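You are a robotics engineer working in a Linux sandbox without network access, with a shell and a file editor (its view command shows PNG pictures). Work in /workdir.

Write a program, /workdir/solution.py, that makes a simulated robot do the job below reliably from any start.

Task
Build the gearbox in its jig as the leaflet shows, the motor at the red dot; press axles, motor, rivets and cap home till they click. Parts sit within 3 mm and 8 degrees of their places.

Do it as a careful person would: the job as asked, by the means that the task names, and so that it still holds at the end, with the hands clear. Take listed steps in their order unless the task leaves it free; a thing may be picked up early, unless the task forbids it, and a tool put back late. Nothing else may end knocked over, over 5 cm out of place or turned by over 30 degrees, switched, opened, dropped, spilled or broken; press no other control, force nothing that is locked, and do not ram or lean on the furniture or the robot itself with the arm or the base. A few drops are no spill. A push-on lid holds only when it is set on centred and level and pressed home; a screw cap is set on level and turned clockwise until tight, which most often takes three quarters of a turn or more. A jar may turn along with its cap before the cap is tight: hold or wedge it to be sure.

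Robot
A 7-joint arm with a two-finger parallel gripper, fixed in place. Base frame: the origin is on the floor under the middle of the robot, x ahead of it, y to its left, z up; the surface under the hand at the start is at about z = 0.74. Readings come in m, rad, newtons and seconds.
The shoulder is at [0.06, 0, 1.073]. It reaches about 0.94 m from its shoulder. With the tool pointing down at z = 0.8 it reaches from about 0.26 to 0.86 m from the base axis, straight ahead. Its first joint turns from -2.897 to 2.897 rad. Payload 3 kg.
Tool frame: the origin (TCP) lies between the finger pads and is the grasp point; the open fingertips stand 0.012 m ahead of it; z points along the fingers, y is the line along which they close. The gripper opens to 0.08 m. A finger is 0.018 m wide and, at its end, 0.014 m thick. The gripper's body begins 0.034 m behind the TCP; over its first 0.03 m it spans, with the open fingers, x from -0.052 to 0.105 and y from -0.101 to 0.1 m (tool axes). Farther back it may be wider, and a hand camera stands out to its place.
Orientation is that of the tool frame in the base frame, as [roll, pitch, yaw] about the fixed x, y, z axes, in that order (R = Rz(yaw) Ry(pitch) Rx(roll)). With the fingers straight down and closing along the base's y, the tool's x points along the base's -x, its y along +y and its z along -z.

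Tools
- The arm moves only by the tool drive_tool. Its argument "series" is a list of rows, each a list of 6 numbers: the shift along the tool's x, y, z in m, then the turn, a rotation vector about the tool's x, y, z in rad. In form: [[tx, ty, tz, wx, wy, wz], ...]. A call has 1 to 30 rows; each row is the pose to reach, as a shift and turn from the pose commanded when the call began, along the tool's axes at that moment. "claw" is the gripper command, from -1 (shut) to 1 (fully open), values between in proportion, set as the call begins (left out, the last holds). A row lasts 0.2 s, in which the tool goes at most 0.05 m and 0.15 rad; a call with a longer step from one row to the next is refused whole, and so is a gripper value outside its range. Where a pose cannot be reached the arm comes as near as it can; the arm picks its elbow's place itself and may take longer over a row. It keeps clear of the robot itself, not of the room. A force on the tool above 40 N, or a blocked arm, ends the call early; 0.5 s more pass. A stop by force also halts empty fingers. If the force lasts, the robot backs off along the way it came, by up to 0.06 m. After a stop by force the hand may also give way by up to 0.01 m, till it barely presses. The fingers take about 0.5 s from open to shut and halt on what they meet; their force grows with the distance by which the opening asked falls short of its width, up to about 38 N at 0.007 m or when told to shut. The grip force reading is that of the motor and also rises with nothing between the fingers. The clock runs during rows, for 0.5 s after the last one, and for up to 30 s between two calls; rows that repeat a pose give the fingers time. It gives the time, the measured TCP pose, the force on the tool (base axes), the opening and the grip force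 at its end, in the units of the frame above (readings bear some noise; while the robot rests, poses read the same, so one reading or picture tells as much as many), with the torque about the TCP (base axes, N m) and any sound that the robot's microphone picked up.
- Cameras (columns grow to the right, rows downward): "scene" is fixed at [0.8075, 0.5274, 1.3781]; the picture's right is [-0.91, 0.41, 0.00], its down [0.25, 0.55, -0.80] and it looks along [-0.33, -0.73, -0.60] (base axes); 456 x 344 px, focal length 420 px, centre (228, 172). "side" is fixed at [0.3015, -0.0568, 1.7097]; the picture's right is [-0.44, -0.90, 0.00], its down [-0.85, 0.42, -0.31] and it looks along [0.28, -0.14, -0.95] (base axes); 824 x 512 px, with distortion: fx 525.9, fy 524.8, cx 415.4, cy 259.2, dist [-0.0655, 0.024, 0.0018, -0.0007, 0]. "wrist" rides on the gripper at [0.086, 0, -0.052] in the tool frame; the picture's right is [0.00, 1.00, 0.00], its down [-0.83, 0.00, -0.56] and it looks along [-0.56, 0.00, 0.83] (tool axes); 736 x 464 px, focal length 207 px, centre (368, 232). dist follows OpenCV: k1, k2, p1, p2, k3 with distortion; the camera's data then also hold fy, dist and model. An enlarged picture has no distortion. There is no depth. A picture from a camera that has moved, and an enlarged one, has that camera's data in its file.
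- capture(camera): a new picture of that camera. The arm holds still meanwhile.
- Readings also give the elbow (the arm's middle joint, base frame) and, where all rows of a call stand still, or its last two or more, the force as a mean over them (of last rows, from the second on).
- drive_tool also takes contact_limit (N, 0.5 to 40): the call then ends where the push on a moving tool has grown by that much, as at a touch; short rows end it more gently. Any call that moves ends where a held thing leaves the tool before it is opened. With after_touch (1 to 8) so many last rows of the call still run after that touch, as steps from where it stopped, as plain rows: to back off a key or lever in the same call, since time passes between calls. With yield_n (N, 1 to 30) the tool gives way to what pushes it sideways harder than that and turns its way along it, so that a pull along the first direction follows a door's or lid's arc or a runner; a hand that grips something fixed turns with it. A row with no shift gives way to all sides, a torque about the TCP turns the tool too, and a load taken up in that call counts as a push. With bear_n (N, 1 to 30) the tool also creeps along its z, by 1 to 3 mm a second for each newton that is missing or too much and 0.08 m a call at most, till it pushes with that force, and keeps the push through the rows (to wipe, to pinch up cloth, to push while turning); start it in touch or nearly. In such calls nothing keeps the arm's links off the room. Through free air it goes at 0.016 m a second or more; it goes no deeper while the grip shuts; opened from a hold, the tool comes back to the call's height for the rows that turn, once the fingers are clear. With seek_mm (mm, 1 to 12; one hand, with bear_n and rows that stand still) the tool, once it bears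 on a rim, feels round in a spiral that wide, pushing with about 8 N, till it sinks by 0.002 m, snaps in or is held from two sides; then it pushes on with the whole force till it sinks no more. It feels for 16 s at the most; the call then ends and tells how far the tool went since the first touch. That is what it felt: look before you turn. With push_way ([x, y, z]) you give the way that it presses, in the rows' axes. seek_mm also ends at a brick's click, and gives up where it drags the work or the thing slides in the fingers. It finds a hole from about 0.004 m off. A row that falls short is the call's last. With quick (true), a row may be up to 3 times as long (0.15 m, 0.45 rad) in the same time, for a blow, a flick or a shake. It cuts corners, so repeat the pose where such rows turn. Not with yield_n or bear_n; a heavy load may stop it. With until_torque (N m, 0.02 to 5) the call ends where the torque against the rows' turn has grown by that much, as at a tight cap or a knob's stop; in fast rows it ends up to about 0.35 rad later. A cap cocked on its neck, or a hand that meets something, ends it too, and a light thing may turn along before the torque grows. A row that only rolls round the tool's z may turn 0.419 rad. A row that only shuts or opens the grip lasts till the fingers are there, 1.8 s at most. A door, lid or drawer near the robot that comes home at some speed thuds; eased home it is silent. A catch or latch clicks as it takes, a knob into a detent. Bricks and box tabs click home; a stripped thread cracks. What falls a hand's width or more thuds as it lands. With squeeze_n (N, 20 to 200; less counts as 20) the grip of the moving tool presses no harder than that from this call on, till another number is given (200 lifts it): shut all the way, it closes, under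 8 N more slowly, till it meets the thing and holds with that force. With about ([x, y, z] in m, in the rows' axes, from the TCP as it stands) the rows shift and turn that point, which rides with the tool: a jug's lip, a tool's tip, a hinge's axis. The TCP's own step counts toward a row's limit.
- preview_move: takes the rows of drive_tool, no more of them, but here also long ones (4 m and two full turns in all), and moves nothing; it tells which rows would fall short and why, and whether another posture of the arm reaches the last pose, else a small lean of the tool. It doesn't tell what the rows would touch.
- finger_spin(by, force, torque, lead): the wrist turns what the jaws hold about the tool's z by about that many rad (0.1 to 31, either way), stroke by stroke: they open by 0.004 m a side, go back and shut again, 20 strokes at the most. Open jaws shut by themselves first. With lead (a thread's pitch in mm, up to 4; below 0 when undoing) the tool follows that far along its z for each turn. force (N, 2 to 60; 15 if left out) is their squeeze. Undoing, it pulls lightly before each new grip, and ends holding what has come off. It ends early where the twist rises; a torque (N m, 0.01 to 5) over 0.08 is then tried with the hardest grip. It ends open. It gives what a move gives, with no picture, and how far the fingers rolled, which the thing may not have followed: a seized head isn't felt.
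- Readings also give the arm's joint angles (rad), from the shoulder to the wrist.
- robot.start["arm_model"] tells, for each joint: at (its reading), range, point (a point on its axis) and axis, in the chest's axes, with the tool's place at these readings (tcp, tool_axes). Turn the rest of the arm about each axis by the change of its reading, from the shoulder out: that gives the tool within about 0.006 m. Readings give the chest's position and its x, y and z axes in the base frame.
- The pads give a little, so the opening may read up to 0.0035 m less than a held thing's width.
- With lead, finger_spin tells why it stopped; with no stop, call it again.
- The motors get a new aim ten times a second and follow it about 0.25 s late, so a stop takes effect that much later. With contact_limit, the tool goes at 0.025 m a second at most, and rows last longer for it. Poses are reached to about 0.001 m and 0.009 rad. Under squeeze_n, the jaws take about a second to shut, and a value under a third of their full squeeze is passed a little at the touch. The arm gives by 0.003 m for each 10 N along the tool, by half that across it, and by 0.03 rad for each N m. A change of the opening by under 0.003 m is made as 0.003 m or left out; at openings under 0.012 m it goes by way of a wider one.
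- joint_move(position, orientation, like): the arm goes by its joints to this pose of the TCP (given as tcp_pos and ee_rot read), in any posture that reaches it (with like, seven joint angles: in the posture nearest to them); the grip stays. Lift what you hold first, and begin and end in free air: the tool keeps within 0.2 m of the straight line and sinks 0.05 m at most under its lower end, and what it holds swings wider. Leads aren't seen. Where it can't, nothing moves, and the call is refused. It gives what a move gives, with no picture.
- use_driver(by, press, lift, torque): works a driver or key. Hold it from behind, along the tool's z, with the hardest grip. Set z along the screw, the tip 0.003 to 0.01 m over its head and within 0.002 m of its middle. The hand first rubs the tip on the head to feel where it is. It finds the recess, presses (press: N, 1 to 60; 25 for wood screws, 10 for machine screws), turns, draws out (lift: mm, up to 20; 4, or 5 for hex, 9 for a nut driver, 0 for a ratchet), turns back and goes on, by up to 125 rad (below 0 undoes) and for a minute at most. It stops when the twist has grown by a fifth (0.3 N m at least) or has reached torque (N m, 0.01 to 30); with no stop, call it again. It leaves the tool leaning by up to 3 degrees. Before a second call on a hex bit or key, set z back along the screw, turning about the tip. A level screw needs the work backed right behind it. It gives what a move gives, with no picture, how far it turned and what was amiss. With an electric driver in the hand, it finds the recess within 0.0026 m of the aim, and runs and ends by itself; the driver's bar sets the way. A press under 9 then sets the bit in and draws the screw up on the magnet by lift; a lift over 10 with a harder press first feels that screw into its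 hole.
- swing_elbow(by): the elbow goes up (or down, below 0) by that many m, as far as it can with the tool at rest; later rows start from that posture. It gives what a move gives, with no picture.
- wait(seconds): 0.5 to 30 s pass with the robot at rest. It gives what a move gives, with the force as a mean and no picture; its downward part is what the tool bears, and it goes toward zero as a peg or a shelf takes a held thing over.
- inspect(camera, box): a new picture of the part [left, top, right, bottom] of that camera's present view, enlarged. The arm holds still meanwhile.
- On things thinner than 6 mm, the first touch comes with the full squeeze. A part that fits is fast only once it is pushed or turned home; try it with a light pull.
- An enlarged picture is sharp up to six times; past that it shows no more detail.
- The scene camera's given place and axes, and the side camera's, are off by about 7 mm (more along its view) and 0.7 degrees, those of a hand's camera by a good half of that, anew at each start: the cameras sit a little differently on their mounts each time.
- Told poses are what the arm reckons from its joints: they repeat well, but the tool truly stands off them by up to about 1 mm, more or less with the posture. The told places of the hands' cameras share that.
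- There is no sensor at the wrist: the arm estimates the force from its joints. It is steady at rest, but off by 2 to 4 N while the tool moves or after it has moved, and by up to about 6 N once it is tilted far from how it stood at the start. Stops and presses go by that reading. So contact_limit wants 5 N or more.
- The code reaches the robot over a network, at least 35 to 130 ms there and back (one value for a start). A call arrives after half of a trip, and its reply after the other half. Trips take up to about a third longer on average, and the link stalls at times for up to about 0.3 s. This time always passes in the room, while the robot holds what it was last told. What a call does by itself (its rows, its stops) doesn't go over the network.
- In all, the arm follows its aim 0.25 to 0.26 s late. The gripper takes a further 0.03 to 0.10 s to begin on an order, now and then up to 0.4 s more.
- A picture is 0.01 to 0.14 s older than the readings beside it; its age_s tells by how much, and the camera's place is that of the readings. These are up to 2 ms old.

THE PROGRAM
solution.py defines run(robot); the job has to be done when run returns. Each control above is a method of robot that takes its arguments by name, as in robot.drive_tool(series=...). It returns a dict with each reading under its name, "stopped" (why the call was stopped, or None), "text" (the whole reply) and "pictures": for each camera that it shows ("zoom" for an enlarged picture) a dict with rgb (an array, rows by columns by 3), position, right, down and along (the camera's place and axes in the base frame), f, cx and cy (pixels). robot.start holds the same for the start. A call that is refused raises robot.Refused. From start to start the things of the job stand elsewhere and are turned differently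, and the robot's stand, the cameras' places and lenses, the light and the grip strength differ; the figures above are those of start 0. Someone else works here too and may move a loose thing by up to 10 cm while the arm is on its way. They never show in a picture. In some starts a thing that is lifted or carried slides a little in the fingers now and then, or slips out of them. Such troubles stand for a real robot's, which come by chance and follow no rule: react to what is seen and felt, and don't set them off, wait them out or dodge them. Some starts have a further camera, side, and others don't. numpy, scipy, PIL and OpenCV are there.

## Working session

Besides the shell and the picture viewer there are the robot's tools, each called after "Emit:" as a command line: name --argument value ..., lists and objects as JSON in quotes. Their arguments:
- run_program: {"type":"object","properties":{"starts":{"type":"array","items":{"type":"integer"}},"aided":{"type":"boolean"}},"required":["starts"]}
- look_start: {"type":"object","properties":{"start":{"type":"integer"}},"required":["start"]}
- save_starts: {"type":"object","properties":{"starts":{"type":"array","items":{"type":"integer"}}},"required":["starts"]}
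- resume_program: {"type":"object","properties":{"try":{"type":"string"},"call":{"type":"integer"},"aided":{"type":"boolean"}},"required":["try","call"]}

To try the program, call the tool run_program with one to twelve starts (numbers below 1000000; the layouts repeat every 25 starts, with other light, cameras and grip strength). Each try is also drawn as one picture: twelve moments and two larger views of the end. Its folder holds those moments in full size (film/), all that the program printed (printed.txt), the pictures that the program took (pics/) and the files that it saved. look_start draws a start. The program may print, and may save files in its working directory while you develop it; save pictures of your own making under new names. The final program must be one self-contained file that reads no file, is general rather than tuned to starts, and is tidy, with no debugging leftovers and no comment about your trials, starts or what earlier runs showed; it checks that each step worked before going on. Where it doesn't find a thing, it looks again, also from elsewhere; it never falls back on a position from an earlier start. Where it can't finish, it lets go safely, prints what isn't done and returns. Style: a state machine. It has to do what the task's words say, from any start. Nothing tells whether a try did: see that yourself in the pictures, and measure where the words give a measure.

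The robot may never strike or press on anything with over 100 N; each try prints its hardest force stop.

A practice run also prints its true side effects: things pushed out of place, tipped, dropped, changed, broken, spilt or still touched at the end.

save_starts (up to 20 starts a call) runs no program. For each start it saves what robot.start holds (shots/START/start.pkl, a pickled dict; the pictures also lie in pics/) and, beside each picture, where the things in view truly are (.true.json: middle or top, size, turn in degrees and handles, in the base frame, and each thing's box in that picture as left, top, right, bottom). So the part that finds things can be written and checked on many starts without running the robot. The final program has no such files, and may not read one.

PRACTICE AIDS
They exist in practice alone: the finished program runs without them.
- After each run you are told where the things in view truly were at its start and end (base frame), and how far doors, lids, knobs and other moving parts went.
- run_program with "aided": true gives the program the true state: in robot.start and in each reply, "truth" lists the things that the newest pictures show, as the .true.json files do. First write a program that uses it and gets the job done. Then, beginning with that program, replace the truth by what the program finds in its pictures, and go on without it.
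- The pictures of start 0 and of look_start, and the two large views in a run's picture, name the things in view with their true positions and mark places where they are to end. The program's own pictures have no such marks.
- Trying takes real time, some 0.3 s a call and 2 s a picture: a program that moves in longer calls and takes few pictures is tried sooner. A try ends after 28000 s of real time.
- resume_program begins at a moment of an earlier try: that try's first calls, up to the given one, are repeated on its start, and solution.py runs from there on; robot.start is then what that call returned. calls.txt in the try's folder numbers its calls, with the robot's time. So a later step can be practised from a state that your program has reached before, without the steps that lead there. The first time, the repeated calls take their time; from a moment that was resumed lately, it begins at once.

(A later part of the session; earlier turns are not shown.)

```bash
cd /workdir; cat src/f_plan.py; python -m pyflakes --version; python -m pycodestyle --version; awk 'length>120' src/*.py | wc -l; awk 'length>130' src/*.py | wc -l
```

```text
# ---------------------------------------------------------------- room for the hand

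def skin(sections, spacing):
    """Points over a body whose sections across z are rectangles (z, x0, x1, y0, y1); the first one is its face."""
    sections = np.array(sections, float)
    points = []
    for i, (a, b) in enumerate(zip(sections, sections[1:])):
        for t in np.linspace(0, 1, math.ceil(abs(b[0] - a[0]) / (1.5 * spacing)) + 1)[min(i, 1):]:
            z, x0, x1, y0, y1 = a + t * (b - a)
            xs, ys = (np.linspace(lo, hi, math.ceil(abs(hi - lo) / spacing) + 1) for lo, hi in ((x0, x1), (y0, y1)))
            points += [(x, y, z) for x in xs for y in ys
                       if z == sections[0, 0] or x in (xs[0], xs[-1]) or y in (ys[0], ys[-1])]
    return np.array(points) * MM


def finger_points(shut, opened):
    """The space that both fingers sweep between two openings (mm)."""
    inner, outer = shut / 2, opened / 2
    one = np.vstack([skin([(12, -9, 9, inner, outer + 14), (-2, -9, 9, inner, outer + 18)], 3.5),
                     skin([(-8, -10, 10, inner, outer + 21), (-20, -10.5, 10.5, inner, outer + 26)], 6)])
    return np.vstack([one, one * (1, -1, 1)])


BODY = np.vstack([
    skin([(-36, -20, 20, -98, 98), (-50, -22, 22, -102, 102)], 11),
    skin([(-70, -26, 26, -104, 104), (-126, -33, 33, -104, 104)], 26),
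    skin([(-45, -52, -20, -19, 19), (-85, -52, -20, -19, 19)], 11),
    skin([(-49, 86, 93, -14, 14), (-59, 72, 105, -14, 14), (-72, 70, 111, -14, 14), (-90, 50, 100, -14, 14)], 11),
    *(circle(14) * 58 * MM - EZ * depth * MM for depth in range(120, 300, 35))])
SIGHT = np.linspace((25, 0, -8), (80, 0, -48), 10) * MM     # from the camera to the fingers


class Relief:
    """The height of everything round a place, widened by each of some margins."""

    def __init__(self, heights, origin, cell, margins):
        self.origin, self.cell = origin, cell
        self.maps = [cv2.dilate(heights, disc(margin * MM / cell)) for margin in margins]

    def room(self, points):
        """For each margin, by how much the rows of points stay above everything."""
        cells = ((points[..., :2] - self.origin) / self.cell + 0.5).astype(np.int32).clip(0, len(self.maps[0]) - 1)
        index = cells[..., 1] * len(self.maps[0]) + cells[..., 0]
        return [(points[..., 2] - heights.ravel()[index]).min(-1) for heights in self.maps]

    def clearance(self, tools, points):
        """The same for points that ride on each of many poses of the tool."""
        return np.hstack([self.room(carried(tools[i:i + 64], points)) for i in range(0, len(tools), 64)])

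    def skim(self, tools, load, floor):
        """A row of poses, raised or lowered to pass just over everything: a part that slips must not fall far."""
        points = carried(tools, load)
        room = np.minimum(self.room(points)[-1] - 11 * MM, points[..., 2].min(1) - floor - 25 * MM)
        room[[0, -1]] = np.minimum(room[[0, -1]], 0)
        apart = np.abs(np.subtract.outer(*[np.arange(len(tools))] * 2))
        heights = (tools[:, 2, 3] - room - np.maximum(apart - 1, 0) * 10 * MM).max(1)
        return [moved(T, EZ * (height - T[2, 3])) for T, height in zip(tools, heights)]


def carried(tools, points):
    return points.astype(np.float32) @ tools[:, :3, :3].transpose(0, 2, 1).astype(np.float32) + \
        tools[:, None, :3, 3].astype(np.float32)


@dataclass
class Site:
    """Rates poses of the tool near one place: how well the arm reaches them and how much room the hand has."""
    joints: Kinematics
    near: Relief
    far: Relief
    failed: list
    most_tilt: float = 60 * DEG

    def reach(self, tools):
        keys = np.round(np.hstack([tools[:, :3, 3] / (8 * MM), tools[:, :3, 1:3].reshape(-1, 6) * 40]))
        _, chosen, back = np.unique(keys, axis=0, return_index=True, return_inverse=True)
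        q, room = self.joints.solve(tools[chosen])
        cost = (np.maximum(0.35 - room, 0) / 0.25) ** 2 + (np.maximum(np.abs(q[:, 4]) - 1.7, 0) / 0.5) ** 2
        return np.where((room > 0.06) & (self.far.room(self.joints.wrist_skin(q))[0] > 0), cost, np.inf)[back.ravel()]

    def body(self, tools):
        tight, wide = self.far.clearance(tools, BODY)
        cost = 0.4 * (wide < 2.4 * MM) + 0.4 * np.maximum(1 - tight / (8 * MM), 0)
        cost += 1.5 * (self.far.clearance(tools, SIGHT)[0] < 0)
        return np.where(tight > 2.4 * MM, cost, np.inf)

    def fingers(self, tools, points):
        rooms = self.near.clearance(tools, points) < 0.6 * MM
        return np.where(rooms[0], np.inf, 0.8 * rooms[1] + 0.3 * rooms[2])

    def aloft(self, tools, points):
        return np.where(self.far.clearance(tools, points)[1] > 10 * MM, 0.0, np.inf)

    def rate(self, tools, points, aloft=False):
        shape = tools.shape[:-2]
        tools = tools.reshape(-1, 4, 4)
        tilt = np.arccos(np.clip(-tools[:, 2, 2], -1, 1))
        bearing = self.joints.bearing(tools[:, :3, 3])
        turned = 1 + tools[:, 0, 0] * np.cos(bearing) + tools[:, 1, 0] * np.sin(bearing)
        cost = np.where(tilt < self.most_tilt, 0.6 * (tilt / (30 * DEG)) ** 2 + 0.12 * turned, np.inf)
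        for T in self.failed:
            near = np.linalg.norm(tools[:, :3, 3] - T[:3, 3], axis=1) < 0.045
            cost += 2.5 * near * ((tools[:, :3, :3] * T[:3, :3]).sum((1, 2)) > 1 + 2 * math.cos(20 * DEG))
        for test in (self.reach, self.body, lambda rows: (self.aloft if aloft else self.fingers)(rows, points)):
            left = np.isfinite(cost)
            if left.any():
                cost[left] += test(tools[left])
        return cost.reshape(shape)


# ---------------------------------------------------------------- grasps

OPENING = 6.0           # by how many mm the fingers stand wider than a part
LEANS = np.array([0, 4, 8, 12, 16, 20, 25, 30, 34, 38, 42, 45, 48, 50, 52]) * DEG
RISES = np.r_[-4, -2, 0.8, 1.6, 2.6, 4, 5.5, 7, 8.5, 10, 11.2, 12.5, 14:28:2, 27.5]  # of the fingertips over a part's underside, in mm
PAD_CORNERS = np.array([(x, 0, z) for x in (-9, 9) for z in (12, -6)]) * MM


@dataclass
class Grasp:
    cost: float
    tool: np.ndarray        # where the tool takes the part
    part: np.ndarray        # the part's pose at that moment
    width: float
    rough: bool = False         # good only to move the part to a free spot
    goal: object = None
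    spot: np.ndarray = None     # the part's pose when it is let go, or set down to rake
    end: np.ndarray = None      # its pose when it has raked; the tool's when it has shoved

    def lift(self, kind):
        """How far above the goal's seat the part is let go, whichever end of it is up."""
        return at(self.spot, z=kind.height / 2)[2] - at(self.goal.seat, z=kind.height / 2)[2]


def tilt_of(T):
    return angle_between(T[:3, 2], EZ)


def spins(centre, count):
    """Turns about the upright line through a point."""
    return np.array([pose(centre) @ flat_pose(0, 0, 0, a) @ pose(-centre) for a in np.arange(count) * 2 * math.pi / count])


def settled(kind, T, within=5):
    """A part's pose, stood plumb where it is so within some degrees; a round one with its y level."""
    middle, axis = at(T, z=kind.height / 2), T[:3, 2]
    if abs(axis[2]) > math.cos(within * DEG) and not kind.length:
        axis = EZ * np.sign(axis[2])
    return pose(middle - axis * kind.height / 2 * MM, frame_along(axis, -EZ if kind.round else T[:3, 0]))


def lies_thin(kind, T):
    """Whether the fingers have to touch the ground to get hold of a part."""
    return kind is AXLE and abs(T[2, 2]) < 0.2


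def sections(kind, T):
    """By what a part may be held: a white gear by its pinion unless that is down, by its wheel unless it lies flat."""
    if kind is not GEAR or T[2, 2] > 0.8:
        return [kind]
    return [WHEEL] if T[2, 2] < -0.7 else [GEAR, WHEEL]


def closings(kind, T):
    """The ways to close on a part: direction, width, the points that the pads may meet, their weight, a cost."""
    zs = np.arange(kind.band[0] + 0.25, kind.band[1], 0.5)
    line = np.outer(zs, EZ) * MM
    share = 0.5 / min(9.0, kind.band[1] - kind.band[0])
    plumb = abs(T[2, 2]) > math.cos(5 * DEG)
    if kind.length:
        strip = np.vstack([line + EX * x * MM for x in np.arange(-kind.length / 2, kind.length / 2, 2)])
        ways = [(T[:3, 1], kind.width, strip, share / 8, 0.0)]
    elif kind is MOTOR and plumb:
        ways = [(T[:3, :3] @ direction(a * DEG), 20, line, share, c) for a, c in ((90, 0.0), (65, 0.4), (115, 0.4))]
        ways.append((T[:3, 0], 14.5, line, share, 0.2))
    elif kind is MOTOR:
        across = unit(np.cross(EZ, T[:3, 2]))
        ways = [(across, 20, line, share, 0.0) if abs(across @ T[:3, 1]) > 0.75 else (T[:3, 0], 14.5, line, share, 0.3)]
    elif lies_thin(kind, T):
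        ways = [(T[:3, 1], kind.width, line - 1.2 * MM * EX, 4 * share, 0.0)]
    else:
        ways = [(T[:3, 1], kind.width, line, share, 0.0)]
    if abs(T[2, 2]) < 0.35 and not kind.length and not kind.shelf and kind is not AXLE:
        face = np.vstack([circle(12) * r * MM for r in (0.6, 1.4)]) + EZ * kind.height / 2 * MM
        ways.append((T[:3, 2], kind.height, face, 1 / 24, 1.5))
    if kind.round and plumb:
        return ways
    return [(side * way[0], *way[1:]) for way in ways for side in SIDES]


def grip_costs(kind, T, R, places, patch, weight, least):
    """How poorly the pads hold a part with the tool turned by R at each place; infinite where they meet too little."""
    seen = (patch @ R - (places @ R)[:, None]) / MM
    inside = np.minimum(np.minimum(9 - np.abs(seen[..., 0]), 12 - seen[..., 2]), seen[..., 2] + 6)
    cover = np.clip(inside / 2, 0, 1) * weight
    share = cover.sum(1)
    contact = (cover[:, None] @ seen)[:, 0] / np.maximum(share, 1e-9)[:, None]
    cost = 3 * (1 - np.minimum(share, 1)) ** 2 + 0.3 * (contact[:, 0] / 6) ** 2 + 0.2 * ((contact[:, 2] - 6) / 6) ** 2
    good = (share > least) & (places @ R[:, 2] - (apply(T, kind.shape.corners) @ R[:, 2]).min() < 31 * MM)
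    if kind.shelf:
        good &= (places - T[:3, 3]) @ T[:3, 2] + (PAD_CORNERS @ R.T @ T[:3, 2]).min() > (kind.shelf + 0.6) * MM
    return np.where(good, cost, np.inf)


def holds(kind, T, closing, patch, weight, least=0.25):
    """Poses of the tool that close along one direction on a part, and the cost of each for its grip."""
    patch = apply(T, patch)
    middle = patch.mean(0)
    base = frame_along(np.cross(np.cross(closing, -EZ), closing), np.cross(closing, -EZ))
    ahead, down = base[:, 0], base[:, 2]
    lowest = (apply(T, kind.shape.corners) @ down).max()
    if kind.shelf and T[2, 2] > 0.99:
        lowest = at(T, z=kind.shelf) @ down
    span = np.abs((patch - middle) @ ahead).max() / MM
    shifts = np.arange(-60, 61, 10.0) if kind.length else np.arange(-24, 24.1, 1.5)
    shifts = shifts[np.abs(shifts) < span + (0 if kind.length else 7)]
    offsets = np.array([ahead * shift - down * rise for shift, rise in itertools.product(shifts, RISES)]) * MM
    tools, costs = [], []
    for lean in np.r_[-LEANS[:0:-1], LEANS]:
        R = base @ rot(EY * lean)
        centre = R @ np.array([-5.5 * np.sin(2 * lean), 0, 7]) * MM
        depth = lowest - (PAD_CORNERS @ R.T @ down).max() - middle @ down
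        tools.append(np.tile(pose(middle - ahead * (centre @ ahead) + down * depth, R), (len(offsets), 1, 1)))
        tools[-1][:, :3, 3] += offsets
        costs.append(grip_costs(kind, T, R, tools[-1][:, :3, 3], patch, weight, least))
    tools, cost = np.concatenate(tools), np.concatenate(costs)
    if kind.length:
        cost += (((tools[:, :3, 3] - middle) @ ahead) / (40 * MM)) ** 2
    return tools[np.isfinite(cost)], cost[np.isfinite(cost)]


def ways_to_take(kind, T, site):
    """For each way of closing, the holds that have room, cheapest first."""
    T = settled(kind, T)
    turns = spins(T[:3, 3], 24 if kind.round and abs(T[2, 2]) > 0.9999 else 1)
    for section in sections(kind, T):
        for closing, width, patch, weight, extra in closings(section, T):
            tools, cost = holds(section, T, closing, patch, weight)
            if len(tools):
                rated = site.rate(turns @ tools[:, None], finger_points(width, width + OPENING))
                cost = cost + extra + rated.min(1) + (closing[2] / 0.2) ** 2
                best = rated.argmin(1)
                order = [i for i in np.argsort(cost) if np.isfinite(cost[i])]
                yield [Grasp(cost[i], turns[best[i]] @ tools[i], turns[best[i]] @ T, width) for i in order]


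def rough_ways(kind, T, site, slant):
    """Holds that leave the part's pose in the hand in doubt: the case by a post, a small part askew.

    The line along which the fingers close rises by slant (degrees), which gets the hand into a corner.
    """
    if kind is CASE and not slant:
        for place in POSTS:
            for grasps in ways_to_take(POST, T @ pose(np.r_[place, 0] * MM), site):
                yield [Grasp(g.cost, g.tool, T, g.width, True) for g in grasps]
    elif not kind.length and (slant or tilt_of(T) > 5 * DEG):
        kind = kind if tilt_of(T) < 5 * DEG else replace(kind, shelf=0)
        corners = apply(T, kind.shape.corners)
        corners = corners[kind.shape.corners[:, 2] > kind.shelf * MM] if kind.shelf else corners
        for angle in np.arange(0, 360, 15) * DEG:
            closing = unit(direction(angle) + EZ * math.tan(slant * DEG))
            across = corners @ closing
            centre = at(T, z=kind.height / 2)
            centre[2] = max(centre[2], corners[:, 2].max() - 5 * MM) if slant else centre[2]
            centre += closing * ((across.max() + across.min()) / 2 - centre @ closing)
            patch = apply(inv(T), centre + np.array(list(itertools.product((-1, 1), repeat=3))) * MM)
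            tools, cost = holds(kind, T, closing, patch, 1 / 8, 0.8)
            width = np.ptp(across) / MM
            if len(tools):
                cost = cost + site.rate(tools, finger_points(width, width + OPENING))
                yield [Grasp(cost[i], tools[i], T, width, True) for i in np.argsort(cost) if np.isfinite(cost[i])]


def cheapest_move(ways, goal, site, best=None):
    """The grasp, and the pose among a goal's, that together cost least, or else the best so far."""
    for grasps in ways:
        for start in range(0, len(grasps), 40):
            batch = grasps[start:start + 40]
            if best and batch[0].cost + goal.costs.min() >= best.cost:
                break
            width = batch[0].width
            in_part = np.array([inv(g.part) @ g.tool for g in batch])
            fingers = finger_points(width, width + OPENING - 2)
            cost = site.rate(goal.poses @ in_part[:, None], fingers) + goal.costs
            if goal.ends is not None:
                cost += site.rate(goal.ends @ in_part[:, None], fingers)
            cost += np.array([g.cost for g in batch])[:, None]
            i, j = np.unravel_index(cost.argmin(), cost.shape)
            if cost[i, j] < (best.cost if best else np.inf):
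                end = None if goal.ends is None else goal.ends[j]
                best = replace(batch[i], cost=cost[i, j], goal=goal, spot=goal.poses[j], end=end)
    return best
46
8
python3.13: No module named pyflakes
python3.13: No module named pycodestyle
```

```bash
cd /workdir; awk 'length>120 {print FILENAME":"FNR": "length": "$0}' src/*.py | cut -c1-220
```

```text
src/c_models.py:163: 123: POT = Kind("grease pot", Shape(1.5, "pale", "dark").cone(21, 0, 32, rims=BOTTOM_ONLY).paint("yellow").cone(22, 32, 42), 42)
src/c_models.py:175: 123: PINION = replace(GEAR, toothed=(Shape(0.8).teeth(12, 3, 7.5, feet=False).cone(19, 0, 3, rims=NO_RIMS, outline=False),) * 2)
src/c_models.py:184: 123: FINGER = Shape().box((0, 14.5), (-6.5, 11.5), (-9, 9)).prism([(8, -6), (12, -40), (28, -40), (28, -20), (15, -5)], -11, 11)
src/d_view.py:90: 124:             for pixel, far in zip(pixels.round().astype(int), np.linalg.norm(apply(thing.pose, points) - self.eye, axis=1)):
src/d_view.py:121: 122:         return cv2.dilate(cv2.erode(np.uint8(((self.light > least) & (self.light < most)).all(-1)), disc(5)), disc(4)) > 0
src/e_arm.py:173: 123:             poses.append(pose(self.joints.shoulder + reach * direction(bearing) + height * EZ, tool_axes(yaw, (*lean, 0))))
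src/f_plan.py:117: 135: RISES = np.r_[-4, -2, 0.8, 1.6, 2.6, 4, 5.5, 7, 8.5, 10, 11.2, 12.5, 14:28:2, 27.5]  # of the fingertips over a part's underside, in mm
src/f_plan.py:143: 123:     return np.array([pose(centre) @ flat_pose(0, 0, 0, a) @ pose(-centre) for a in np.arange(count) * 2 * math.pi / count])
src/g_eyes.py:13: 121:             ((8, 1.5, 10.3), (8, 12.5, 10.3)), ((8.75, 9.35, -5), (8.75, 9.35, 8)), ((8.75, 14.2, -5), (8.75, 14.15, 7)),
src/g_eyes.py:14: 126:             ((8.75, 2, -5.5), (8.75, 8, -5.5)), ((-8.75, 1.5, -5.5), (-8.75, 7.5, -5.5)), ((7, 8.1, -5.5), (-7, 8.1, -5.5)))):
src/g_eyes.py:62: 123:         view = self.look(np.vstack([apply(T, FINGER.blocks[0]) for T in finger_poses(self.arm.pose, self.arm.gap)]), 0.012)
src/g_eyes.py:75: 124:             fit = fit_edges(lambda x: scene(x, 1), self.fix[:3, 3] + np.array(shift) * MM, [5 * MM] * 3, (2, 1.2, 0.7, 0.4))
src/g_eyes.py:85: 124:             return [nudged(thing.pose, np.r_[step[:3], 0, 0, step[3]]) for thing, step in zip(things, x[3:].reshape(-1, 4))]
src/h_find.py:42: 121:     beige = shares(views, [(r > -0.03) & (r < 0.3) & (b > -0.5) & (b < -0.12) & (v > 60) for r, b, v in colours], points)
src/h_find.py:62: 123:         dot = shares(views, [view.mask("red") for view in views], at(T, *RED_DOT)[None, None]).item() if kind is JIG else 0
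src/h_find.py:215: 123:     """In how far a view shows a lying axle at T: a grey streak that is brighter than its flanks and ends where it does."""
src/h_find.py:219: 122:     red, blue, bright = chroma(255 * cv2.blur(sample(view.light, view.project(points)), (1, 3)) ** (1 / 2.2) * view.gains)
src/h_find.py:224: 126:     seen = (beyond < -1) & (sum(thing.hides(points[:, len(x) // 2] + 2 * MM * axes[:, 0], view.eye) for thing in others) == 0)
src/h_find.py:233: 126:         count = max(round((48 if kind is AXLE else 16 if tilt != 90 else 24) * math.sin(tilt * DEG)), 1 if kind.round else 12)
src/h_find.py:237: 138:                 yield rot(EZ * turn) @ rot(EY * tilt * DEG) @ rot(EZ * roll * DEG), 0.04 * ((tilt % 90 != 0) + (roll != 0) + (tilt > 100))
src/h_find.py:290: 130:         cues = met, np.mean([patch.colour_score(T) for patch in patches]), thin and np.mean([streak(v, T, others) for v in views])
src/h_find.py:316: 122:         score = cv2.GaussianBlur(share ** 2, (0, 0), size / 1.5) - 0.8 * cv2.GaussianBlur(share, (0, 0), kind.radius / MM)
src/i_bench.py:21: 135:     *(Step(kind, (x, 0, top + 7.5), AXLE_TOP - top - 7.5, (23 - top, 24.5 - top)) for kind, x, top in zip(SLEEVES, AXLE_X, BOSS_TOPS)),
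src/i_bench.py:62: 122:     rows = [(moved(T, EZ * lift * MM), cost + 0.2 * (lift - lifts[0])) for lift in lifts for T in alike_poses(kind, seat)]
src/i_bench.py:88: 121:         return Counter(step.kind for step in STEPS if step not in self.built) - Counter(part.kind for part in self.loose)
src/i_bench.py:95: 121:         return low[2] < self.floor or any((block.max(0) > low).all() and (block.min(0) < high).all() for block in blocks)
src/i_bench.py:103: 122:             [self.seat(step) for step in STEPS if step.kind is AXLE and step not in self.built and STEPS[0] in self.built]
src/i_bench.py:112: 121:         """The axles that are not known and stand in a hole, where they mirror their surroundings and only edges show."""
src/i_bench.py:156: 133:         return (np.abs(apply(inv(self.jig.pose), part.middle)[:2]) < np.array([76, 42]) * MM + min(part.kind.radius, 0.03) / 2).all()
src/i_bench.py:173: 124:         return next((step for step in STEPS[:0:-1] if step in self.built and not step.clicks and step is not captive), None)
src/i_bench.py:197: 137:         points = np.dstack([*np.meshgrid(*[o + np.arange(len(heights)) * relief.cell for o in relief.origin]), 0 * heights + self.floor])
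src/i_bench.py:297: 124:             foot = part.middle + back * (((corners - part.middle) @ back).min() - 4 * MM) + np.cross(EZ, back) * offset * MM
src/i_bench.py:310: 121:                     cost = 6 * (1 - course @ inward) + 4 * (1 - drag / RAKE) + ((slope - 40) / 15) ** 2 + abs(offset) / 8
src/i_bench.py:311: 123:                     cost += (1 if caught else 3) * (0.5 + (swerve / 0.5) ** 2) + stuck(*np.round(course * drag / (8 * MM)))
src/i_bench.py:330: 127:                 far_holds = [[grasp for grasp in way if end * (inv(grasp.part) @ grasp.tool)[0, 3] < -20 * MM] for way in ways]
src/i_bench.py:343: 121:         styles = ((0, 30, -14), (0, 30, 14)) if part.kind is PLATE else ((0, 15, 0), (0, 30, 0), (0, 45, 0), (90, 10, 0))
src/i_bench.py:403: 126:         best = min(itertools.chain(*ways), key=lambda grasp: grasp.cost + 4 * tilt_of(grasp.tool @ UPSIDE_DOWN), default=None)
src/i_bench.py:419: 124:             costs.append(cost + sum(max(0.0, 1.2 - distance(eyes.camera(pairs[-1][0])[:3, 3], old) / 0.1) for old in avoid))
src/i_bench.py:421: 131:         costs = costs + Site(self.joints, None, self.overview(), self.failed).rate(pairs, finger_points(0, 80), aloft=True).mean(1)
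src/j_job.py:170: 121:             bench.fixtures.setdefault(REST, Thing(REST, flat_pose(*plate.pose[:2, 3], bench.floor, heading(plate.pose))))
src/j_job.py:182: 126:                 parts = find_parts(kind, missing[kind], views, field, bench.things(), levels, doubted, self.mislaid.get(kind))
src/j_job.py:220: 135:         return {MOTOR: 0.42, AXLE: 0.57 if stands(found.pose) else 0.63}.get(found.kind, 0.5) - 0.03 * max(self.tries["search"] - 3, 0)
src/j_job.py:240: 124:         return kind in self.mislaid and (kind is AXLE or distance(self.mislaid[kind][:2], self.bench.jig.middle[:2]) < 0.12)
src/j_job.py:249: 121:         """Measures how the part sits between the fingers, where it may have slid or swung. Tells how well it matches."""
src/j_job.py:405: 132:             in_the_way += [part for part in bench.loose if part.kind is not PLATE and self.tries[part] < 3 and bench.cornered(part)]
src/j_job.py:649: 122:         """Presses the held part home till it clicks; gently, an axle that is down already, or the fingers slide on it."""
```

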